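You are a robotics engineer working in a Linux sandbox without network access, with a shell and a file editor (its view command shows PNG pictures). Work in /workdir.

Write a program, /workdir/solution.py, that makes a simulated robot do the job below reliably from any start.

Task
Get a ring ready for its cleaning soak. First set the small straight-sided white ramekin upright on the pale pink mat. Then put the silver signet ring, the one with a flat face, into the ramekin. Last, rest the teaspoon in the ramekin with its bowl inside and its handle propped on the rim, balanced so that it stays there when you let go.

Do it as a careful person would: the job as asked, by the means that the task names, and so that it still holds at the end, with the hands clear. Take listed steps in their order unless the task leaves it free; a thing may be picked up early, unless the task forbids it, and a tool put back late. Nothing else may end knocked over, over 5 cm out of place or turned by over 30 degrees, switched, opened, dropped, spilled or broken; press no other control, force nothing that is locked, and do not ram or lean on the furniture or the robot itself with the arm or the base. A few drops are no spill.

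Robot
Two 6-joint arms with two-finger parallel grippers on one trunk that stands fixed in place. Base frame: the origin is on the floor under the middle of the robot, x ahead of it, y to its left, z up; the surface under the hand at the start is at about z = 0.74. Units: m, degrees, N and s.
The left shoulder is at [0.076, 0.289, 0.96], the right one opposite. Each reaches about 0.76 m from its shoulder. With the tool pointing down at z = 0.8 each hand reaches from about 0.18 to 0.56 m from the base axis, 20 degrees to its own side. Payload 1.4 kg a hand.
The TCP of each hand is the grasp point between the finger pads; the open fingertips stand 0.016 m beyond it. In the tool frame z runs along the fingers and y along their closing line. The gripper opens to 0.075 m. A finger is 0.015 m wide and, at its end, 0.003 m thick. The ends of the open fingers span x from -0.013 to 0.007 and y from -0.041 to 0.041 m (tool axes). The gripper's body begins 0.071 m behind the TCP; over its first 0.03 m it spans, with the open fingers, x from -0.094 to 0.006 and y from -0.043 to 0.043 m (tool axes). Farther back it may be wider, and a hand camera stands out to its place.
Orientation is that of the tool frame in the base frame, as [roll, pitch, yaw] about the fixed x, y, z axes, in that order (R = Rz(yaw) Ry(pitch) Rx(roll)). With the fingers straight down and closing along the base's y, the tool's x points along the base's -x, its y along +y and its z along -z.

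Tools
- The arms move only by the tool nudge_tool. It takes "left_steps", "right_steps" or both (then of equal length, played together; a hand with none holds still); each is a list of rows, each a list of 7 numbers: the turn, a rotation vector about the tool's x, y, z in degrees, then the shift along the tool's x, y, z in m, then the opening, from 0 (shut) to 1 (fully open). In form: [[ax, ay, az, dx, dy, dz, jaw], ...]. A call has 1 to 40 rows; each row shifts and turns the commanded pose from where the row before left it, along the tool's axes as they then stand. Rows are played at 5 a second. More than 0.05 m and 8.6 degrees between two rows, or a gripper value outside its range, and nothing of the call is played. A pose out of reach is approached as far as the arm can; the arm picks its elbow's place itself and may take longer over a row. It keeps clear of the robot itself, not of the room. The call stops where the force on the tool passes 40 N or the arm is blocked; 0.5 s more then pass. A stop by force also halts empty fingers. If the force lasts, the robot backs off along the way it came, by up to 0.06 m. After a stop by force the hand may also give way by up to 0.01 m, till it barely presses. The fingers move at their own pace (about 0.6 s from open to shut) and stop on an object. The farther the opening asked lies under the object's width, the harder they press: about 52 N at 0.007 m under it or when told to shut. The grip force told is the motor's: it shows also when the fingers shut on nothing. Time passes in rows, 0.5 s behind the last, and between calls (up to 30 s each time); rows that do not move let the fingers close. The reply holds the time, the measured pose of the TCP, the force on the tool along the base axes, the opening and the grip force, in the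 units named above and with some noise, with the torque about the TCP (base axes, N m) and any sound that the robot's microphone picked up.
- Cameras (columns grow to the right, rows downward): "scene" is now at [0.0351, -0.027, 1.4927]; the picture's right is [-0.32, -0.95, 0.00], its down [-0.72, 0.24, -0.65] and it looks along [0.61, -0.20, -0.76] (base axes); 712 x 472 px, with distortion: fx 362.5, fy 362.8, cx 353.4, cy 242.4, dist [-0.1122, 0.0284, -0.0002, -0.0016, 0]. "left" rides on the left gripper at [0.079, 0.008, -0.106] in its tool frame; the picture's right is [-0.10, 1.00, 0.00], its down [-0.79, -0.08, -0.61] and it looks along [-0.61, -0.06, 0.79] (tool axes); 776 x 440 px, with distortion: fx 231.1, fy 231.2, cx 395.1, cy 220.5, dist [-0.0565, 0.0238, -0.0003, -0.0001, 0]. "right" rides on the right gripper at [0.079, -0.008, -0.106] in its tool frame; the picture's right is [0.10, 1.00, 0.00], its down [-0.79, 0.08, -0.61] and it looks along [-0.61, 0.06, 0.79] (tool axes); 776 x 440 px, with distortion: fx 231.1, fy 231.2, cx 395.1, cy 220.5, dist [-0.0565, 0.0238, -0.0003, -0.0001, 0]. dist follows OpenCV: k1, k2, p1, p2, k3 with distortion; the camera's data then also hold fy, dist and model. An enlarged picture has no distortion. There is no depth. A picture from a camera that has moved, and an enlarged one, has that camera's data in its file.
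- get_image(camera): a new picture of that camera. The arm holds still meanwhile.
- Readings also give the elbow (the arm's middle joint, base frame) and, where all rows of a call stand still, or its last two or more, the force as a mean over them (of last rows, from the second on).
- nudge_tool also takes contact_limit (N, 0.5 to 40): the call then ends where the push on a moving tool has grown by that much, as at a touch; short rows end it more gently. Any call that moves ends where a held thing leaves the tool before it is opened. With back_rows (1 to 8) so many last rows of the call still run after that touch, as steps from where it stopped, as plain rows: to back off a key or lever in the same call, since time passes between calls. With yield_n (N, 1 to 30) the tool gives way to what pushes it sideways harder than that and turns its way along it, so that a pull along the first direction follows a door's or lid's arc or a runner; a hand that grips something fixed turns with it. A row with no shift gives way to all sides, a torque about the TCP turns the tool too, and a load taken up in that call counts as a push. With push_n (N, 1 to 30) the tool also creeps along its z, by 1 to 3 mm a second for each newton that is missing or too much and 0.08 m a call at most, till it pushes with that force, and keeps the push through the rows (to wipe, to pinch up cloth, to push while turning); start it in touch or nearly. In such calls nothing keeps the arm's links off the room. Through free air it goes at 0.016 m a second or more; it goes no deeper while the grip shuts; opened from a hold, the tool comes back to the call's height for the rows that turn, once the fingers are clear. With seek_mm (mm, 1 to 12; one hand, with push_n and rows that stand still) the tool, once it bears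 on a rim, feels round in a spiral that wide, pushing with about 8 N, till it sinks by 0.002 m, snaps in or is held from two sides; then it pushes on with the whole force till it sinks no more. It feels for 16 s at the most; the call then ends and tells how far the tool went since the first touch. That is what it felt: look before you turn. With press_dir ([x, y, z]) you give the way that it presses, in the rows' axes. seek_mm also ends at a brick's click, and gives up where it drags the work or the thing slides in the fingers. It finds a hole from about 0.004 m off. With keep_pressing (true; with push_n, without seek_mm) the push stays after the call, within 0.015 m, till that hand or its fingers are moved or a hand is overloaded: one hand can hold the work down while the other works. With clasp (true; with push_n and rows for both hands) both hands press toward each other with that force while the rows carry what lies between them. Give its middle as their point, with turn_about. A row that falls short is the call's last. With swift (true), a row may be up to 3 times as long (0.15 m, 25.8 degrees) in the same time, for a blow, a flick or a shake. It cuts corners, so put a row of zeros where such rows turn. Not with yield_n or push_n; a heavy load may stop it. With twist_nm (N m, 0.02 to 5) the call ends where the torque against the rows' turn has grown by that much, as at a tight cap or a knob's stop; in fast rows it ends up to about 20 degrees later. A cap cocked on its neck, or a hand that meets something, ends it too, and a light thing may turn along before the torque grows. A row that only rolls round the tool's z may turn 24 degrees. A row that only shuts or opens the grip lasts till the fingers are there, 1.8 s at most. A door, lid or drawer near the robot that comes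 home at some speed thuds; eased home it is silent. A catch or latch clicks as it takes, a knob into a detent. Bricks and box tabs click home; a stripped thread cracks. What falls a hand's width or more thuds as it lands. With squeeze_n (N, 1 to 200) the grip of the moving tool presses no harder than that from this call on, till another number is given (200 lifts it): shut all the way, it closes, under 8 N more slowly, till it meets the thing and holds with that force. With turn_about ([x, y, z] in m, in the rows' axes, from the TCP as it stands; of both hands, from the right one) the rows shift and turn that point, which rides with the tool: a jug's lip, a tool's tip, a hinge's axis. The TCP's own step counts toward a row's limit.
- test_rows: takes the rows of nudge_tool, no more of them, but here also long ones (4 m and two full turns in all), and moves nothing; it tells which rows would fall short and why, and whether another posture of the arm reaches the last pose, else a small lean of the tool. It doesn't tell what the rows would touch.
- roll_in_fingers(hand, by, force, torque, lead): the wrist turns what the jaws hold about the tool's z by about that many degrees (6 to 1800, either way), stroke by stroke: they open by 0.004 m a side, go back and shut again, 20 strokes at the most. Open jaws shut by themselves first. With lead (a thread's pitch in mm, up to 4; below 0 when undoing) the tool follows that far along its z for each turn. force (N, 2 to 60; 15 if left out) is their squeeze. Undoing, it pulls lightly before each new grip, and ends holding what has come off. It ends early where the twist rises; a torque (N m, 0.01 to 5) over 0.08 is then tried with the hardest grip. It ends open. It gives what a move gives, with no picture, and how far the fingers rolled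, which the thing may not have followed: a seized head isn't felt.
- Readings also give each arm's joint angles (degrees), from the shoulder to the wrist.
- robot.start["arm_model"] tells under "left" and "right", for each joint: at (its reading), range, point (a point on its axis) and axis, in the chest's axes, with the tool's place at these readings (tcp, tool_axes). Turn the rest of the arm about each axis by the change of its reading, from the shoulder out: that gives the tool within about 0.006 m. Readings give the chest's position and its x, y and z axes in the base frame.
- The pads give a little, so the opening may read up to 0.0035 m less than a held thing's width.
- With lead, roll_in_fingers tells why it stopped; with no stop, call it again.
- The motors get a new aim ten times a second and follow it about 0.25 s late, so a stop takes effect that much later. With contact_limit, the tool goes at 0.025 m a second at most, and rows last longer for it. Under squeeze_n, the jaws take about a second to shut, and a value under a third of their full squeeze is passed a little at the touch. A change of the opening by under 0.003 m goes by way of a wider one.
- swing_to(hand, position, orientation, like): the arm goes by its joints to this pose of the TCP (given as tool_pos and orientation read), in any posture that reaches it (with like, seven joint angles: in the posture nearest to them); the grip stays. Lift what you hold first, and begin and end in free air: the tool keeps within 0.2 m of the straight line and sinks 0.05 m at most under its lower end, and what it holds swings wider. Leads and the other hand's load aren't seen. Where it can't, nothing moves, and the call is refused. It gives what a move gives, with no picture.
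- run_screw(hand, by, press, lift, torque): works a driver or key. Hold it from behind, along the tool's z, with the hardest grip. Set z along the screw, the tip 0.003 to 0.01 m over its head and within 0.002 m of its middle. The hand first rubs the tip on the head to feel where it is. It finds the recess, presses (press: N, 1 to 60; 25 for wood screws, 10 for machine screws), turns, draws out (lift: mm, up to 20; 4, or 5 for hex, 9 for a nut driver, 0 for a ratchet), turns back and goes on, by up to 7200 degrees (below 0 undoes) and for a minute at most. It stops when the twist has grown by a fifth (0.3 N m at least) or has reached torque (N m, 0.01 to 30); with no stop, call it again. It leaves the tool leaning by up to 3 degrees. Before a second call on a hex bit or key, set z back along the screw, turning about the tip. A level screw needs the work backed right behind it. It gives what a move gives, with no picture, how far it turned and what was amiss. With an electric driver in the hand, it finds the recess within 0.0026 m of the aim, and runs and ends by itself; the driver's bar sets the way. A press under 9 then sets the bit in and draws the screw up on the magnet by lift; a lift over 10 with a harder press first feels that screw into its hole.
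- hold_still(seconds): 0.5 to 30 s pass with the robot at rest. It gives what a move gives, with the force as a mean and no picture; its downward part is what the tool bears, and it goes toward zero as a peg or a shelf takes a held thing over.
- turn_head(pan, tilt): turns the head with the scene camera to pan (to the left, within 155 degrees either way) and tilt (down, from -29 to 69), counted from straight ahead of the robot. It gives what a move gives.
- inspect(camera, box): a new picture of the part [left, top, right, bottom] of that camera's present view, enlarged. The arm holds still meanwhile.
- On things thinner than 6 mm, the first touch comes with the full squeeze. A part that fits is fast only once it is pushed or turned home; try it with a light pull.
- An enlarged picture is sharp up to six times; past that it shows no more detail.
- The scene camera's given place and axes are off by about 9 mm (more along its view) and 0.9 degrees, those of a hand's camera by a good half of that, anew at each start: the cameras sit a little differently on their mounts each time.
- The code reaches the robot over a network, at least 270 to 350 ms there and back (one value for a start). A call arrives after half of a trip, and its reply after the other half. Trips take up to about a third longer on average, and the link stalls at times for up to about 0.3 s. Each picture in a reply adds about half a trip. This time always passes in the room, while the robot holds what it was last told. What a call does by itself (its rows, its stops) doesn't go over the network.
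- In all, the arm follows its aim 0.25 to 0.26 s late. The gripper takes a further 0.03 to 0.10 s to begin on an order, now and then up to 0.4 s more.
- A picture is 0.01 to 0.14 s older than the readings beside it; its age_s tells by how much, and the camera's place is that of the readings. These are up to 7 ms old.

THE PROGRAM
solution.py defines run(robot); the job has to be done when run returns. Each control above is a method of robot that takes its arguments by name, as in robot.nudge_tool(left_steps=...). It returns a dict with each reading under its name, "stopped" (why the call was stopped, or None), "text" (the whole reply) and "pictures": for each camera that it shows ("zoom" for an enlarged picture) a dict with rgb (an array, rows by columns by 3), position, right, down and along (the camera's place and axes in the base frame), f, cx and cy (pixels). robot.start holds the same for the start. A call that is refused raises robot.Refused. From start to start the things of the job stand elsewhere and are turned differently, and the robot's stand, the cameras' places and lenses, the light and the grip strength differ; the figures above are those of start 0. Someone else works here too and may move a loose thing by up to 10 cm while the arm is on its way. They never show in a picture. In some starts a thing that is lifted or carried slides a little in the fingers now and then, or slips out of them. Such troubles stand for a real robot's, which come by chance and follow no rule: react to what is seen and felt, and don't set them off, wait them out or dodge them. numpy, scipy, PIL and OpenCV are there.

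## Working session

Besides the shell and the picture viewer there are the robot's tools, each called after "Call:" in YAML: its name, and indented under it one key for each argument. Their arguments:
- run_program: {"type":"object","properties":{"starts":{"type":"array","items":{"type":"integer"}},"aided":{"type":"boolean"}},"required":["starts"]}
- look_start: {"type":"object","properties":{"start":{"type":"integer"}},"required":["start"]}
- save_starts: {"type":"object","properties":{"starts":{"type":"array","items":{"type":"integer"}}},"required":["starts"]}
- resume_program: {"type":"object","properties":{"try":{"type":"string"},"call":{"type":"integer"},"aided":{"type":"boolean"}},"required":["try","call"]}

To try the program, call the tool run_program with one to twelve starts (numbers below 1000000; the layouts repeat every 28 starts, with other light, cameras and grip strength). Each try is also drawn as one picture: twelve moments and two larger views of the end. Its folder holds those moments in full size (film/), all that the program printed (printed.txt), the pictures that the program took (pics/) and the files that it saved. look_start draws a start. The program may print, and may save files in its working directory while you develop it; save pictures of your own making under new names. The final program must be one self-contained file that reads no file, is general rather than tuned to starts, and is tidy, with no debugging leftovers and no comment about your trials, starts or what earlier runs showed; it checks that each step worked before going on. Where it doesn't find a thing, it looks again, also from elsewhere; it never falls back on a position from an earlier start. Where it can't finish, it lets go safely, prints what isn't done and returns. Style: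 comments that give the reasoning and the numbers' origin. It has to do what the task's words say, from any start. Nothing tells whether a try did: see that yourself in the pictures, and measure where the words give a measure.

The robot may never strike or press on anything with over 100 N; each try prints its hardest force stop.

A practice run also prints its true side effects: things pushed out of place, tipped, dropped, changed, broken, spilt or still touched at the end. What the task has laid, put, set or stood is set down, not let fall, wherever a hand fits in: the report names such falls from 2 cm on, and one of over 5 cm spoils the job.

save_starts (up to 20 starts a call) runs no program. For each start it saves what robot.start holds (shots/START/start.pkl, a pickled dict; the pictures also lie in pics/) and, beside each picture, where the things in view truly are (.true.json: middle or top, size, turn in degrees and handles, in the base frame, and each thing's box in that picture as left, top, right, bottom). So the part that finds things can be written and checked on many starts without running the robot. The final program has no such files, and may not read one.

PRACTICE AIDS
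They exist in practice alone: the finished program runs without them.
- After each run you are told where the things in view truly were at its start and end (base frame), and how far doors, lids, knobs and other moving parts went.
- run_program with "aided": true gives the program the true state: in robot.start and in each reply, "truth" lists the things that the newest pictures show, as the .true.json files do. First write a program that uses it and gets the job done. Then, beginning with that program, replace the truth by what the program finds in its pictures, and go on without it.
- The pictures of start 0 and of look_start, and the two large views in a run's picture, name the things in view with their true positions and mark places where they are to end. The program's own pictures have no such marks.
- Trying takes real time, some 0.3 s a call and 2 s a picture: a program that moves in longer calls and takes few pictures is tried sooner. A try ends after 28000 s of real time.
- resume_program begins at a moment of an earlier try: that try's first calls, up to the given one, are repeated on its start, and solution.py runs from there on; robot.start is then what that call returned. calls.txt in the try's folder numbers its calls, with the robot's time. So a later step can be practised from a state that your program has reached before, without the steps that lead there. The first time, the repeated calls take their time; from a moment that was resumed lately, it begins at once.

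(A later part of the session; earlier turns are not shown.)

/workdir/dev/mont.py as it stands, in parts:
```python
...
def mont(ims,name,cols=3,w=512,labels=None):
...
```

Call:
run_program:
  starts: [4,9]

```text
start 4: the program ran to its end; ended at 154 s after 95 calls; force stops 0; side effects: none; picture: runs/007_start4/film.png
truly, at the start (base frame, m): bead dish middle [0.422, -0.005, 0.761], turned 104.0 degrees; pink bead mat middle [0.388, -0.248, 0.742], turned 89.0 degrees; silver signet ring middle [0.458, 0.078, 0.748], turned -104.0 degrees; bead spoon middle [0.605, 0.121, 0.747], turned -90.0 degrees; long ruler middle [0.32, 0.118, 0.745], turned 95.0 degrees; blue bead mat middle [0.358, 0.118, 0.742], turned 89.0 degrees; short ruler middle [0.3, -0.235, 0.745], turned 88.0 degrees; spring bead stopper middle [0.417, 0.2, 0.749], turned 90.0 degrees; spring bead stopper middle [0.417, 0.26, 0.749], turned 90.0 degrees; silver loop earring middle [0.403, -0.406, 1.122], turned 90.0 degrees; silver disc earring middle [0.369, -0.459, 1.134], turned 90.0 degrees; wire script pendant middle [0.366, -0.481, 1.108], turned 90.0 degrees; purple bracelet middle [0.63, 0.345, 0.852], turned 90.0 degrees; beaded tassel earring middle [0.342, -0.511, 0.832], turned 90.0 degrees; branch earring stand middle [0.332, -0.486, 0.966], turned 90.0 degrees; bracelet arm middle [0.63, 0.32, 0.81], turned 90.0 degrees
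truly, at the end (base frame, m): bead dish middle [0.422, -0.005, 0.761], turned 104.0 degrees; pink bead mat middle [0.388, -0.248, 0.742], turned 89.0 degrees; silver signet ring middle [0.458, 0.078, 0.748], turned -104.0 degrees; bead spoon middle [0.605, 0.121, 0.747], turned -90.0 degrees; bracelet arm middle [0.63, 0.32, 0.81], turned 90.0 degrees; purple bracelet middle [0.63, 0.345, 0.852], turned 90.0 degrees; spring bead stopper middle [0.417, 0.2, 0.749], turned 90.0 degrees; far bead box lid middle [0.679, -0.06, 0.778], turned to -0.0 degrees (shut 0.0, open 115.0); spring bead stopper middle [0.417, 0.26, 0.749], turned 90.0 degrees; far bead box middle [0.679, -0.059, 0.758], turned 90.0 degrees; blue bead mat middle [0.358, 0.118, 0.742], turned 89.0 degrees; short ruler middle [0.3, -0.235, 0.745], turned 88.0 degrees; long ruler middle [0.32, 0.118, 0.745], turned 95.0 degrees; silver loop earring middle [0.403, -0.406, 1.122], turned 90.0 degrees; teal jar cap middle [0.6, 0.5, 0.809], turned 90.0 degrees; silver disc earring middle [0.369, -0.459, 1.134], turned 90.0 degrees
truly, parts that move: far bead box lid turns from 0 (shut) to 115 (open) degrees: -0 at the start, -0 to -0 on the way, -0 at the end; rear top drawer slides from 0 (shut) to 305 (open) mm: 0 at the start, 0 to 0 on the way, 0 at the end; near bead box lid turns from 0 (shut) to 115 (open) degrees: -0 at the start, -0 to -0 on the way, -0 at the end

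start 9: the program ran to its end; ended at 158 s after 95 calls; force stops 0; side effects: none; picture: runs/007_start9/film.png
truly, at the start (base frame, m): bead dish middle [0.425, -0.019, 0.761], turned 25.0 degrees; pink bead mat middle [0.388, -0.248, 0.742], turned 89.0 degrees; silver signet ring middle [0.379, 0.1, 0.748], turned -44.0 degrees; bead spoon middle [0.588, 0.096, 0.747], turned 160.0 degrees; long ruler middle [0.32, 0.118, 0.745], turned 95.0 degrees; blue bead mat middle [0.358, 0.118, 0.742], turned 89.0 degrees; spring bead stopper middle [0.417, 0.2, 0.749], turned 90.0 degrees; spring bead stopper middle [0.417, 0.26, 0.749], turned 90.0 degrees; short ruler middle [0.3, -0.235, 0.745], turned 88.0 degrees; silver loop earring middle [0.403, -0.406, 1.122], turned 90.0 degrees; purple bracelet middle [0.63, 0.345, 0.852], turned 90.0 degrees; silver disc earring middle [0.369, -0.459, 1.134], turned 90.0 degrees; wire script pendant middle [0.366, -0.481, 1.108], turned 90.0 degrees; bracelet arm middle [0.63, 0.32, 0.81], turned 90.0 degrees
truly, at the end (base frame, m): bead dish middle [0.425, -0.019, 0.761], turned 25.0 degrees; pink bead mat middle [0.388, -0.248, 0.742], turned 89.0 degrees; silver signet ring middle [0.379, 0.1, 0.748], turned -44.0 degrees; bead spoon middle [0.588, 0.096, 0.747], turned 160.0 degrees; bracelet arm middle [0.63, 0.32, 0.81], turned 90.0 degrees; spring bead stopper middle [0.417, 0.2, 0.749], turned 90.0 degrees; far bead box lid middle [0.679, -0.06, 0.778], turned to -0.0 degrees (shut 0.0, open 115.0); far bead box middle [0.679, -0.059, 0.758], turned 90.0 degrees; spring bead stopper middle [0.417, 0.26, 0.749], turned 90.0 degrees; blue bead mat middle [0.358, 0.118, 0.742],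 turned 89.0 degrees; short ruler middle [0.3, -0.235, 0.745], turned 88.0 degrees; long ruler middle [0.32, 0.118, 0.745], turned 95.0 degrees; silver loop earring middle [0.403, -0.406, 1.122], turned 90.0 degrees; teal jar cap middle [0.6, 0.5, 0.809], turned 90.0 degrees; teal bead jar middle [0.6, 0.5, 0.776], turned 90.0 degrees; silver disc earring middle [0.369, -0.459, 1.134], turned 90.0 degrees
truly, parts that move: rear top drawer slides from 0 (shut) to 305 (open) mm: 0 at the start, 0 to 0 on the way, 0 at the end; far bead box lid turns from 0 (shut) to 115 (open) degrees: -0 at the start, -0 to -0 on the way, -0 at the end; near bead box lid turns from 0 (shut) to 115 (open) degrees: -0 at the start, -0 to -0 on the way, -0 at the end
```

```bash
cd /workdir; python3 - <<'E'
import sys; sys.path.insert(0,'/workdir/dev')
from base import *
np.set_printoptions(precision=2)
for st in (4,9):
  log=pickle.load(open(f'runs/007_start{st}/log.pkl','rb'))
  for p in sorted({tuple(l[1]) for l in log}):
    Ls=[l for l in log if tuple(l[1])==p]
    mv=np.array([l[4]-l[5] for l in Ls]); lag=np.array([l[4]-l[6] for l in Ls]); n=np.array([l[2] for l in Ls])
    o=[]
    for j in range(6):
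        a=lag[mv[:,j]>1.3,j]; b=lag[mv[:,j]<-1.3,j]
        o.append('%+.2f(%.2f) %+.2f(%.2f)'%(a.mean(),a.std(),b.mean(),b.std()))
    print(st,p[:2],' | '.join(o))
for l in Ls: print(l[2],(l[4]-l[5])[1:4],(l[4]-l[6])[1:4],l[7]*1000)
E
```

```text
4 (0.36, -0.17) +0.07(0.09) -0.32(0.10) | +0.39(0.15) -0.59(0.09) | +0.32(0.15) -0.37(0.15) | +0.33(0.15) -0.37(0.16) | +0.23(0.12) -0.49(0.06) | +0.26(0.09) -0.37(0.09)
4 (0.38, 0.0) +0.16(0.09) -0.30(0.12) | +0.61(0.25) -1.14(0.17) | +0.47(0.44) -0.17(0.22) | +0.23(0.27) -0.30(0.16) | +0.18(0.13) -0.33(0.09) | +0.21(0.11) -0.32(0.13)
4 (0.4, 0.15) +0.26(0.15) -0.27(0.05) | +0.67(0.09) -0.68(0.14) | +0.18(0.10) -0.51(0.21) | +0.35(0.18) -0.41(0.22) | +0.36(0.09) -0.38(0.16) | +0.24(0.11) -0.22(0.14)
4 (0.6, 0.13) +0.20(0.08) -0.20(0.09) | +0.80(0.41) -1.08(0.01) | +0.19(0.22) -0.01(0.43) | +0.30(0.39) -0.43(0.13) | +0.34(0.13) -0.27(0.09) | +0.34(0.14) -0.18(0.10)
9 (0.36, -0.17) +0.17(0.13) -0.26(0.10) | +0.49(0.18) -0.54(0.12) | +0.39(0.22) -0.48(0.25) | +0.23(0.26) -0.54(0.16) | +0.27(0.13) -0.31(0.10) | +0.15(0.09) -0.38(0.02)
9 (0.38, 0.0) +0.15(0.06) -0.37(0.09) | +0.65(0.18) -1.11(0.15) | +0.49(0.29) -0.06(0.14) | +0.13(0.26) -0.54(0.23) | +0.31(0.09) -0.32(0.09) | +0.17(0.13) -0.36(0.09)
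9 (0.4, 0.15) +0.17(0.08) -0.18(0.09) | +0.60(0.11) -0.72(0.28) | +0.27(0.05) -0.42(0.23) | +0.30(0.15) -0.42(0.11) | +0.36(0.15) -0.46(0.16) | +0.40(0.08) -0.26(0.14)
9 (0.6, 0.13) +0.10(0.07) -0.19(0.04) | +0.98(0.28) -1.14(0.16) | +0.14(0.42) -0.45(0.43) | +0.38(0.35) -0.32(0.22) | +0.36(0.11) -0.41(0.18) | +0.28(0.13) -0.25(0.12)
2 [ 0.63 -1.62 -1.63] [ 0.53 -0.22 -0.53] [-1.36  1.96  3.  ]
5 [-0.41  2.41 -0.94] [-0.51  0.61 -0.14] [ 0.5  -2.17 -1.38]
2 [-0.15  2.19 -0.42] [-0.15  0.59 -0.22] [ 0.42 -4.3   1.54]
5 [-0.85  0.69  3.11] [-0.55 -0.21 -0.19] [-3.46 -1.82 -6.66]
2 [ 0.6  -3.66 -0.29] [ 0.6  -0.46 -0.19] [-1.09  2.23  2.61]
5 [ 0.35  0.24 -3.5 ] [ 0.25  0.34 -0.5 ] [-0.56 -2.2   3.  ]
2 [2.3  1.   1.93] [ 1.2  -0.4   0.73] [ 4.6   0.49 10.27]
5 [-0.84 -3.43  0.69] [-0.84 -0.03 -0.31] [-3.22 -0.84 -8.56]
2 [-0.02  1.68  1.86] [-0.12  0.28 -0.04] [ 0.98 -0.37  0.52]
5 [ 1.67 -1.31 -1.  ] [ 0.87 -0.61 -0.4 ] [-2.57 -0.26  3.8 ]
2 [ 0.93 -1.54 -3.97] [ 0.73 -0.54 -0.57] [-2.45  1.45  3.01]
5 [0.91 1.03 2.74] [ 0.71 -0.27  0.54] [ 1.9  -4.02  5.82]
2 [-0.49  2.98 -2.12] [-0.49 -0.02 -0.12] [-0.48  2.54 -4.83]
5 [ 0.43  0.57 -1.16] [ 0.43  0.17 -0.76] [0.03 2.37 4.08]
2 [-2.01 -3.67 -1.22] [-1.31  0.03 -0.52] [ -3.42   2.91 -13.53]
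5 [-2.58  0.31  2.55] [-0.98 -0.29  0.35] [ -2.23  -1.88 -10.99]
2 [1.   2.51 2.73] [ 0.8  -0.59  0.83] [ 2.99 -0.33  5.69]
5 [ 1.37 -2.73 -4.59] [ 0.57 -0.33 -0.19] [0.27 1.17 3.66]
2 [-1.24 -1.32  4.13] [-1.04 -0.42  0.43] [ -3.39  -2.46 -11.62]
5 [-0.97  2.35 -2.12] [-0.67 -0.05 -0.02] [-1.15  1.77 -7.13]
2 [ 1.36 -1.91  0.97] [ 1.26 -1.51  0.67] [-0.6   2.86  4.23]
5 [-0.28 -0.75  0.37] [-0.28 -0.05  0.07] [-1.13 -2.95 -2.26]
```

```bash
cd /workdir; cat > dev/motion.py <<'E'
import numpy as np
from scipy.spatial.transform import Rotation as Rot
TIP = np.array([0.001, 0.0, 0.016])
DOWN = np.diag([-1.0, 1.0, -1.0])
def turn(rotvec_deg):
    return Rot.from_rotvec(rotvec_deg, degrees=True).as_matrix()
def rotvec(R):
    return Rot.from_matrix(R).as_rotvec(degrees=True)
def attitude(pose):
    pose = np.asarray(pose, float)
    return Rot.from_euler('ZXY', pose[..., [3, 5, 4]] * [1, 1, -1], degrees=True).as_matrix() @ DOWN
class Arm:
    def __init__(self, robot, side):
        self.robot, self.side = robot, side
        start = robot.start
        model, real = start['arm_model'][side], [0, 1, 3, 4, 5, 6]
        chest, origin = np.array(start['chest axes']).T, np.array(start['chest position'])
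        self.at, self.range = np.array(model['at'])[real], np.array(model['range'])[real]
        self.points = np.array(model['point'])[real] @ chest.T + origin
        self.axes = np.array(model['axis'])[real] @ chest.T
        self.axes /= np.linalg.norm(self.axes, axis=1)[:, None]
        self.R0 = Rot.from_matrix(chest @ np.array(model['tool_axes']).T).as_matrix()
        self.tip0 = chest @ model['tcp'] + origin + self.R0 @ TIP
        self.shift, self.skew = np.zeros(3), np.eye(3)
        self.jaw = 1.0
        self.read(start)
        self.aim = (self.tip, self.R)
    def read(self, reply):
        self.reply = reply
        self.R = Rot.from_euler('xyz', reply[self.side + '_orientation'], degrees=True).as_matrix()
        self.tip = reply[self.side + '_tool_pos'] + self.R @ TIP
        self.q = np.array(reply[self.side + '_joint angles'])[[0, 1, 3, 4, 5, 6]]
        self.width = reply[self.side + '_gripper_width']
    def pose(self):
        h, lean, t = Rot.from_matrix(self.skew @ self.R @ DOWN).as_euler('ZXY', degrees=True)
        rough = self.axes[0, 2] * (self.q[0] - self.at[0]) + self.axes[5, 2] * (self.q[5] - self.at[5])
        return np.r_[self.tip + self.shift, rough + (h - rough + 180) % 360 - 180, -t, lean]
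    def forward(self, q):
        R, t, P, A = np.tile(np.eye(3), (len(q), 1, 1)), np.zeros((len(q), 3)), [], []
        for i in range(6):
            P.append(R @ self.points[i] + t); A.append(R @ self.axes[i])
            R = R @ turn(np.outer(q[:, i] - self.at[i], self.axes[i]))
            t = P[-1] - R @ self.points[i]
        return R @ self.tip0 + t, R @ self.R0, np.stack(P, 1), np.stack(A, 1)
    def inverse(self, poses):
        poses = np.atleast_2d(poses); q = np.tile(self.at, (len(poses), 1)); home = np.r_[self.tip0, 0, 0, 0]
        for k in range(1, 25):
            goal = home + (poses - home) * min(1, k / 12)
            tip, R, P, A = self.forward(q)
            e = np.hstack([goal[:, :3] - self.shift - tip, 0.2 * np.radians(rotvec(self.skew.T @ attitude(goal) @ R.transpose(0, 2, 1)))])
            J = np.concatenate([np.cross(A, tip[:, None] - P), 0.2 * A], 2)
            dq = np.linalg.solve(J @ J.transpose(0, 2, 1) + 2e-4 * np.eye(6), J @ e[..., None])[..., 0]
            q = np.clip(q + np.clip(np.degrees(dq), -20, 20), *self.range.T)
        return q, np.linalg.norm(e, axis=1)
    def play(self, rows, **options):
        self.read(self.robot.nudge_tool(**{self.side + '_steps': np.asarray(rows, float).tolist()}, **options))
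        if self.reply['stopped']:
            self.aim = (self.tip, self.R)
        return not self.reply['stopped']
    def swing(self, pose):
        R = self.skew.T @ attitude(pose); tip = np.array(pose[:3]) - self.shift
        q = self.inverse(np.array(pose, float))[0][0]
        self.read(self.robot.swing_to(hand=self.side, position=(tip - R @ TIP).tolist(), orientation=Rot.from_matrix(R).as_euler('xyz', degrees=True).tolist(), like=np.insert(q, 2, 0).tolist()))
        self.aim = (tip, R)
    def move(self, *goals, step=0.02):
        path = [self.pose()]
        for goal in goals:
            d = np.asarray(goal, float) - path[-1]
            n = max(2, int(np.ceil(max(np.linalg.norm(d[:3]) / step, np.abs(d[3:]).sum() / 6))))
            path += list(path[-1] + np.outer(np.arange(1, n + 1) / n, d))
        path = np.array(path)
        q, _ = self.inverse(path)
        drag = np.tile([0.22, 0, 0.33, 0.35, 0.33, 0.28], (len(q), 1)); drag[:, 1] = 0.25 + 0.85 * np.abs(np.sin(np.radians(q[:, 1])))
        sense = np.zeros_like(q)
        for k in range(1, len(q)):
            sense[k] = np.clip(sense[k - 1] + (q[k] - q[k - 1]) / 0.15, -1, 1)
        tip, R = self.forward(q)[:2]; tip1, R1 = self.forward(q + sense * drag)[:2]
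        tips = path[:, :3] - self.shift + tip1 - tip
        Rs = R1 @ R.transpose(0, 2, 1) @ self.skew.T @ attitude(path)
        rows = []; a, Ra = self.aim
        for b, Rb in zip(tips[1:], Rs[1:]):
            rows.append([*rotvec(Ra.T @ Rb), *(Ra.T @ (b - Rb @ TIP - a + Ra @ TIP)), self.jaw]); a, Ra = b, Rb
        self.aim = (a, Ra)
        return all(self.play(rows[i:i + 40]) for i in range(0, len(rows), 40))
    def grip(self, width, **options):
        self.jaw = min(1.0, width / 0.075)
        return self.play([[0, 0, 0, 0, 0, 0, self.jaw]], **options)
E
cat > solution.py <<'E'
import sys,pickle; sys.path.insert(0,'/workdir/dev')
from motion import *
np.set_printoptions(precision=4,suppress=True,linewidth=170)
out=open('out.txt','w')
def log(*a): print(*a,file=out,flush=True)
def run(robot):
    T={t['name']:t for t in robot.start['truth']}
    L,R=Arm(robot,'left'),Arm(robot,'right'); P={}
    def go(tag,A,g,**k):
        A.move(g,**k); e=A.pose()-g; log(tag,A.reply['stopped'],(e[:3]*1000).round(1),e[3:].round(1),A.reply[A.side+'_ft_force'],A.width)
    def pic(n,cam,box=None):
        P[n]=(robot.inspect(camera=cam,box=box)['pictures']['zoom'] if box else robot.get_image(camera=cam)['pictures'][cam]); P[n]['tool']=(L.tip,L.R,R.tip,R.R)
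    L.swing([0.18,0.29,0.95,0,25,0]); R.swing([0.18,-0.27,0.95,15,25,0]); log(L.q,R.q,L.reply['left_elbow'])
    robot.turn_head(pan=0,tilt=62); pic('park','scene')
    s=T['bead spoon']; c=np.array(s['centre']); y=s['yaw']; u=np.array([np.cos(np.radians(y)),np.sin(np.radians(y)),0]); g=c-0.01*u
    h=(y+90)%180-90
    go('a',L,[0.35,0.2,0.9,h,22,0],step=0.03)
    for z in (0.82,0.80,0.82,0.78,0.76): go('over',L,[g[0],g[1],z,h,22,0]); 
    L.grip(0.04); pic('sp0','left')
    for dx,dy in ((0.003,0),(0,0.003),(-0.003,0),(0,-0.003),(0,0)): go('side',L,[g[0]+dx,g[1]+dy,0.76,h,22,0])
    go('down',L,[g[0],g[1],0.737,h,22,0],step=0.006); pic('sp1','left'); L.grip(0,squeeze_n=40); log(L.width); pic('sp2','left')
    go('up',L,[g[0],g[1],0.77,h,22,0],step=0.01); pic('sp3','left')
    go('carry',L,[0.46,0.16,0.77,0,22,0]); go('carry',L,[0.46,0.16,0.84,0,22,0])
    go('a',R,[0.3,-0.15,0.9,60,30,0],step=0.03)
    go('a',R,[0.39,-0.01,0.83,85,45,0],step=0.03); pic('side','right'); pic('sidez','right',[250,100,530,280])
    go('a',R,[0.39,-0.01,0.805,85,45,0],step=0.03); pic('sidez2','right',[250,130,530,310])
    go('a',R,[0.3,-0.15,0.9,60,30,0],step=0.03)
    go('carry',L,[0.40,0.14,0.76,0,22,0]); go('down',L,[0.40,0.14,0.742,0,22,0],step=0.005); L.grip(0.03); go('up',L,[0.40,0.14,0.80,0,22,0]); 
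    go('up',L,[0.42,0.14,0.80,0,0,0]); pic('top','left'); pic('topz','left',[240,0,540,230])
    go('up',L,[0.36,0.06,0.80,-90,0,0]); pic('top2','left'); pic('top2z','left',[200,0,600,230])
    go('up',L,[0.40,0.11,0.78,-90,30,0]); pic('top3','left'); pic('top3z','left',[150,0,650,260])
    pickle.dump(P,open('P.pkl','wb'))
E
```

```text
(no output)
```

Call:
run_program:
  starts: [9]
  aided: true

```text
start 9: the program crashed; ended at 0 s after 1 calls; force stops 0; side effects: none; picture: runs/008_start9/film.png
truly, at the start (base frame, m): bead dish middle [0.425, -0.019, 0.761], turned 25.0 degrees; pink bead mat middle [0.388, -0.248, 0.742], turned 89.0 degrees; silver signet ring middle [0.379, 0.1, 0.748], turned -44.0 degrees; bead spoon middle [0.588, 0.096, 0.747], turned 160.0 degrees; long ruler middle [0.32, 0.118, 0.745], turned 95.0 degrees; blue bead mat middle [0.358, 0.118, 0.742], turned 89.0 degrees; spring bead stopper middle [0.417, 0.2, 0.749], turned 90.0 degrees; spring bead stopper middle [0.417, 0.26, 0.749], turned 90.0 degrees; short ruler middle [0.3, -0.235, 0.745], turned 88.0 degrees; silver loop earring middle [0.403, -0.406, 1.122], turned 90.0 degrees; purple bracelet middle [0.63, 0.345, 0.852], turned 90.0 degrees; silver disc earring middle [0.369, -0.459, 1.134], turned 90.0 degrees; wire script pendant middle [0.366, -0.481, 1.108], turned 90.0 degrees; bracelet arm middle [0.63, 0.32, 0.81], turned 90.0 degrees
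truly, at the end (base frame, m): bead dish middle [0.425, -0.019, 0.761], turned 25.0 degrees; pink bead mat middle [0.388, -0.248, 0.742], turned 89.0 degrees; silver signet ring middle [0.379, 0.1, 0.748], turned -44.0 degrees; bead spoon middle [0.588, 0.096, 0.747], turned 160.0 degrees; long ruler middle [0.32, 0.118, 0.745], turned 95.0 degrees; blue bead mat middle [0.358, 0.118, 0.742], turned 89.0 degrees; spring bead stopper middle [0.417, 0.2, 0.749], turned 90.0 degrees; spring bead stopper middle [0.417, 0.26, 0.749], turned 90.0 degrees; short ruler middle [0.3, -0.235, 0.745], turned 88.0 degrees; silver loop earring middle [0.403, -0.406, 1.122], turned 90.0 degrees; purple bracelet middle [0.63, 0.345, 0.852], turned 90.0 degrees; silver disc earring middle [0.369, -0.459, 1.134], turned 90.0 degrees; wire script pendant middle [0.366, -0.481, 1.108], turned 90.0 degrees; bracelet arm middle [0.63, 0.32, 0.81], turned 90.0 degrees
Traceback (most recent call last):
  File "solution.py", line 13, in run
    L.swing([0.18,0.29,0.95,0,25,0]); R.swing([0.18,-0.27,0.95,15,25,0]); log(L.q,R.q,L.reply['left_elbow'])
    ~~~~~~~^^^^^^^^^^^^^^^^^^^^^^^^^
  File "/workdir/dev/motion.py", line 63, in swing
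    self.read(self.robot.swing_to(hand=self.side, position=(tip - R @ TIP).tolist(), orientation=Rot.from_matrix(R).as_euler('xyz', degrees=True).tolist(), like=np.insert(q, 2, 0).tolist()))
              ~~~~~~~~~~~~~~~~~~~^^^^^^^^^^^^^^^^^^^^^^^^^^^^^^^^^^^^^^^^^^^^^^^^^^^^^^^^^^^^^^^^^^^^^^^^^^^^^^^^^^^^^^^^^^^^^^^^^^^^^^^^^^^^^^^^^^^^^^^^^^^^^^^^^^^^^^^^^^^^^^^^^^^^^^^^^^^^
Refused: it found no way there; nothing moved
```

```bash
cd /workdir; sed -i 's/L.swing(\[0.18,0.29,0.95,0,25,0\]); R.swing(\[0.18,-0.27,0.95,15,25,0\])/L.swing([0.168,0.32,0.955,10,0,0]); R.swing([0.167,-0.273,0.955,14,0,0])/' solution.py
```

```text
(no output)
```

Call:
run_program:
  starts: [9]
  aided: true

```text
start 9: the program ran to its end; ended at 66 s after 45 calls; force stops 0; side effects: none; picture: runs/009_start9/film.png
truly, at the start (base frame, m): bead dish middle [0.425, -0.019, 0.761], turned 25.0 degrees; pink bead mat middle [0.388, -0.248, 0.742], turned 89.0 degrees; silver signet ring middle [0.379, 0.1, 0.748], turned -44.0 degrees; bead spoon middle [0.588, 0.096, 0.747], turned 160.0 degrees; long ruler middle [0.32, 0.118, 0.745], turned 95.0 degrees; blue bead mat middle [0.358, 0.118, 0.742], turned 89.0 degrees; spring bead stopper middle [0.417, 0.2, 0.749], turned 90.0 degrees; spring bead stopper middle [0.417, 0.26, 0.749], turned 90.0 degrees; short ruler middle [0.3, -0.235, 0.745], turned 88.0 degrees; silver loop earring middle [0.403, -0.406, 1.122], turned 90.0 degrees; purple bracelet middle [0.63, 0.345, 0.852], turned 90.0 degrees; silver disc earring middle [0.369, -0.459, 1.134], turned 90.0 degrees; wire script pendant middle [0.366, -0.481, 1.108], turned 90.0 degrees; bracelet arm middle [0.63, 0.32, 0.81], turned 90.0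 degrees
truly, at the end (base frame, m): bead dish middle [0.425, -0.019, 0.761], turned 25.0 degrees; pink bead mat middle [0.388, -0.248, 0.742], turned 89.0 degrees; silver signet ring middle [0.379, 0.1, 0.748], turned -44.0 degrees; bead spoon middle [0.679, 0.14, 0.747], turned 161.0 degrees; blue bead mat middle [0.358, 0.118, 0.742], turned 89.0 degrees; long ruler middle [0.32, 0.118, 0.745], turned 95.0 degrees; spring bead stopper middle [0.417, 0.2, 0.749], turned 90.0 degrees; spring bead stopper middle [0.417, 0.26, 0.749], turned 90.0 degrees; short ruler middle [0.3, -0.235, 0.745], turned 88.0 degrees; navy blue bead middle [0.567, 0.02, 0.748], turned 22.0 degrees; navy blue bead middle [0.567, 0.009, 0.748], turned 138.0 degrees; navy blue bead middle [0.577, 0.019, 0.748], turned -20.0 degrees; navy blue bead middle [0.567, 0.0, 0.748], turned -62.0 degrees; navy blue bead middle [0.577, 0.009, 0.748], turned -68.0 degrees; navy blue bead middle [0.567, -0.011, 0.748], turned -102.0 degrees; navy blue bead middle [0.577, -0.001, 0.748], turned -55.0 degrees
truly, parts that move: rear top drawer slides from 0 (shut) to 305 (open) mm: 0 at the start, 0 to 0 on the way, 0 at the end; far bead box lid turns from 0 (shut) to 115 (open) degrees: -0 at the start, -0 to -0 on the way, -0 at the end
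```

```bash
cd /workdir; head -16 runs/009_start9/out.txt; python3 - <<'E'
import sys; sys.path.insert(0,'/workdir/dev')
from base import *; from mont import *
P=pickle.load(open('runs/009_start9/P.pkl','rb'))
k=['park','sp0','sp1']
mont([P[i]['rgb'] for i in k],'a',labels=k)
E
```

```text
[-10.4 -25.7 126.1  79.6  90.3  -0.4] [ 14.3 -26.  126.2  79.7  90.1   0.4] [-0.0314, 0.283, 1.2003]
a None [-1.9 -1.  -0.6] [ 0.1 -0.2  0.2] [-4.9, 1.7, -2.2] 0.075
over None [ 1.1 -0.9 -0.2] [ 0.1  0.5 -0.1] [-13.1, 5.7, -0.2] 0.075
over None [-0.5  2.  -0.1] [ 0.1 -0.1  0. ] [6.1, -2.6, -0.4] 0.075
over None [ 0.7 -0.9 -3.5] [ 0.  -0.1  0. ] [-7.4, 2.5, 0.0] 0.075
over None [0.2 0.1 0.7] [0.  0.  0.1] [14.1, -5.2, -1.7] 0.075
over None [2.2 0.2 1.2] [0.  0.4 0. ] [-0.9, 0.5, 2.1] 0.075
side None [-1.   0.8 -2.7] [-0.2 -0.4  0. ] [-6.1, 2.3, -0.2] 0.04
side None [-1.9  2.1 -2.9] [ 0.2 -0.5 -0.1] [-0.6, 0.1, -0.9] 0.04
side None [0.3 1.4 1.3] [0.2 0.  0.1] [7.9, -2.7, -2.7] 0.04
side None [ 0.3 -1.3 -0.3] [-0.   0.1 -0.1] [6.6, -0.9, 0.2] 0.04
side None [-0.4  0.9 -1.2] [ 0.1 -0.2 -0.1] [13.2, -5.9, -1.2] 0.04
down None [ 0.1 -1.1  7.2] [0. 0. 0.] [5.6, -2.0, 5.8] 0.0399
0.0002
up None [-0.8  0.4  0.4] [ 0.1  0.  -0.2] [-7.7, 3.1, -1.3] 0.0002
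carry None [-0.6 -0.2  1.3] [-0.   0.1 -0.1] [6.6, -3.4, -2.7] 0.0002
```

View /workdir/v/a.jpg

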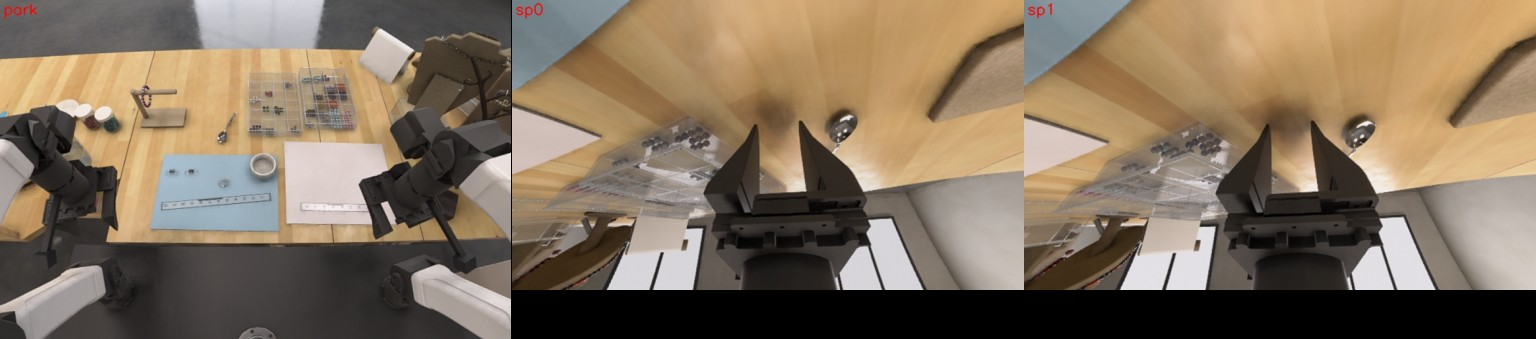

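```bash
cd /workdir; python3 - <<'E'
s=open('solution.py').read()
a=s.index("    s=T['bead spoon']"); b=s.index("    go('down',L,[g[0],g[1],0.737")
s=s[:a]+'''    go('a',L,[0.35,0.2,0.9,0,22,0],step=0.03)
    for z in (0.80,0.775,0.775):
        s={t['name']:t for t in robot.get_image(camera='left')['truth']}.get('bead spoon',T['bead spoon']); log(s)
        c=np.array(s['centre']); y=s['yaw']; u=np.array([np.cos(np.radians(y)),np.sin(np.radians(y)),0]); g=c+0.01*u
        h=(y+90)%180-90
        go('over',L,[g[0],g[1],z,h,32,0]); 
    L.grip(0.04); pic('sp0','left')
'''+s[b:].replace('h,22,0','h,32,0').replace('0,22,0','0,32,0')
open('solution.py','w').write(s)
E
```

```text
(no output)
```

Call:
run_program:
  starts: [15]
  aided: true

```text
start 15: the program ran to its end; ended at 58 s after 41 calls; force stops 0; side effects: none; picture: runs/010_start15/film.png
truly, at the start (base frame, m): bead dish middle [0.434, -0.014, 0.761], turned 17.0 degrees; pink bead mat middle [0.388, -0.248, 0.742], turned 89.0 degrees; silver signet ring middle [0.396, 0.126, 0.748], turned 171.0 degrees; bead spoon middle [0.567, 0.111, 0.747], turned 139.0 degrees; short ruler middle [0.3, -0.235, 0.745], turned 88.0 degrees; long ruler middle [0.32, 0.118, 0.745], turned 95.0 degrees; blue bead mat middle [0.358, 0.118, 0.742], turned 89.0 degrees; spring bead stopper middle [0.417, 0.2, 0.749], turned 90.0 degrees; spring bead stopper middle [0.417, 0.26, 0.749], turned 90.0 degrees; silver loop earring middle [0.403, -0.406, 1.122], turned 90.0 degrees; silver disc earring middle [0.369, -0.459, 1.134], turned 90.0 degrees; wire script pendant middle [0.366, -0.481, 1.108], turned 90.0 degrees; far bead box lid middle [0.679, -0.06, 0.778], turned to -0.0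 degrees (shut 0.0, open 115.0); purple bracelet middle [0.63, 0.345, 0.852], turned 90.0 degrees; beaded tassel earring middle [0.342, -0.511, 0.832], turned 90.0 degrees; branch earring stand middle [0.332, -0.486, 0.966], turned 90.0 degrees
truly, at the end (base frame, m): bead dish middle [0.434, -0.014, 0.761], turned 17.0 degrees; pink bead mat middle [0.388, -0.248, 0.742], turned 89.0 degrees; silver signet ring middle [0.396, 0.126, 0.748], turned 171.0 degrees; bead spoon middle [0.411, 0.14, 0.751], turned 179.0 degrees; blue bead mat middle [0.358, 0.118, 0.742], turned 89.0 degrees; long ruler middle [0.32, 0.118, 0.745], turned 95.0 degrees; spring bead stopper middle [0.417, 0.2, 0.749], turned 90.0 degrees; spring bead stopper middle [0.417, 0.26, 0.749], turned 90.0 degrees; short ruler middle [0.3, -0.235, 0.745], turned 88.0 degrees; navy blue bead middle [0.567, 0.02, 0.748], turned 22.0 degrees; navy blue bead middle [0.567, 0.009, 0.748], turned 138.0 degrees; navy blue bead middle [0.577, 0.019, 0.748], turned -20.0 degrees; navy blue bead middle [0.567, 0.0, 0.748], turned -62.0 degrees; navy blue bead middle [0.577, 0.009, 0.748], turned -68.0 degrees; navy blue bead middle [0.567, -0.011, 0.748], turned -102.0 degrees; navy blue bead middle [0.577, -0.001, 0.748], turned -55.0 degrees
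truly, parts that move: far bead box lid turns from 0 (shut) to 115 (open) degrees: -0 at the start, -0 to -0 on the way, -0 at the end; rear top drawer slides from 0 (shut) to 305 (open) mm: 0 at the start, 0 to 0 on the way, 0 at the end; near bead box lid turns from 0 (shut) to 115 (open) degrees: -0 at the start, -0 to -0 on the way, -0 at the end
```

```bash
cd /workdir; cut -c1-150 runs/010_start15/out.txt | tail -n +3; python3 - <<'E'
import sys; sys.path.insert(0,'/workdir/dev')
from base import *; from mont import *
P=pickle.load(open('runs/010_start15/P.pkl','rb'))
k=['sp1','sp3','sidez','sidez2','topz','top2z','top3z','top3']
mont([P[i]['rgb'] for i in k],'a',labels=k,cols=2,w=700)
E
```

```text
{'name': 'bead spoon', 'centre': [0.567, 0.111, 0.747], 'size': [0.14, 0.029, 0.014], 'yaw': 139.0, 'tilt': 0, 'foot_top_z': [0.74, 0.754], 'handles':
over None [-1.7  0.2 -3.8] [-0.1 -0.4 -0.3] [-1.9, -0.2, 1.1] 0.0749
{'name': 'bead spoon', 'centre': [0.567, 0.111, 0.747], 'size': [0.14, 0.029, 0.014], 'yaw': 139.0, 'tilt': 0, 'foot_top_z': [0.74, 0.754], 'handles':
over None [-0.6  0.5 -1.6] [ 0.  -0.3  0. ] [-4.5, 1.2, 2.4] 0.0749
{'name': 'bead spoon', 'centre': [0.567, 0.111, 0.747], 'size': [0.14, 0.029, 0.014], 'yaw': 139.0, 'tilt': 0, 'foot_top_z': [0.74, 0.754], 'handles':
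over None [ 0.4 -0.5 -0.4] [-0.1  0.   0. ] [2.5, -0.4, -2.6] 0.0749
down None [-0.1 -0.6  3.3] [-0.1 -0.1  0. ] [0.4, 0.4, 5.0] 0.04
0.0049
up None [-1.   1.  -1.3] [-0.2 -0.2 -0.3] [-4.2, -0.3, -2.2] 0.0049
carry None [-3.3 -0.4 -1.6] [ 0.1 -0.2  0. ] [5.8, -1.8, -3.0] 0.0049
carry None [-1.   1.6 -3.3] [ 0.2 -0.5  0.2] [-0.1, 0.7, -2.8] 0.0049
a None [-0.9 -0.3  1.2] [-0.2  0.1  0. ] [-1.5, 0.5, 0.7] 0.0751
a None [ 1.4 -0.8 -0.6] [-0.2 -0.3 -0.1] [-4.5, -2.5, 1.1] 0.0751
a None [ 1.3  0.6 -0.8] [-0.  -0.2  0.3] [-2.6, -1.9, 3.2] 0.0751
a None [-2.1 -1.2  0.8] [-0.  -0.5  0.2] [3.4, 3.1, 0.2] 0.0751
carry None [ 0.2  0.7 -1.7] [-0.1 -0.4 -0.1] [2.1, -0.8, 0.8] 0.0049
down None [ 2.4 -1.1  5.2] [-0.   0.6 -0.2] [0.2, 1.1, 5.6] 0.0049
up None [-0.3  1.1 -2. ] [-0.   0.  -0.2] [0.4, -0.7, -3.6] 0.0296
up None [-3.6  1.  -1.9] [-0.  -0.7  0.3] [-6.9, 2.3, 1.6] 0.0296
up None [-1.5 -0.9  0.3] [ 0.1 -0.   0.1] [4.1, -3.7, -0.3] 0.0296
up None [-0.6  1.   0.3] [0.2 0.2 0.2] [-0.9, -0.9, 2.1] 0.0296
```

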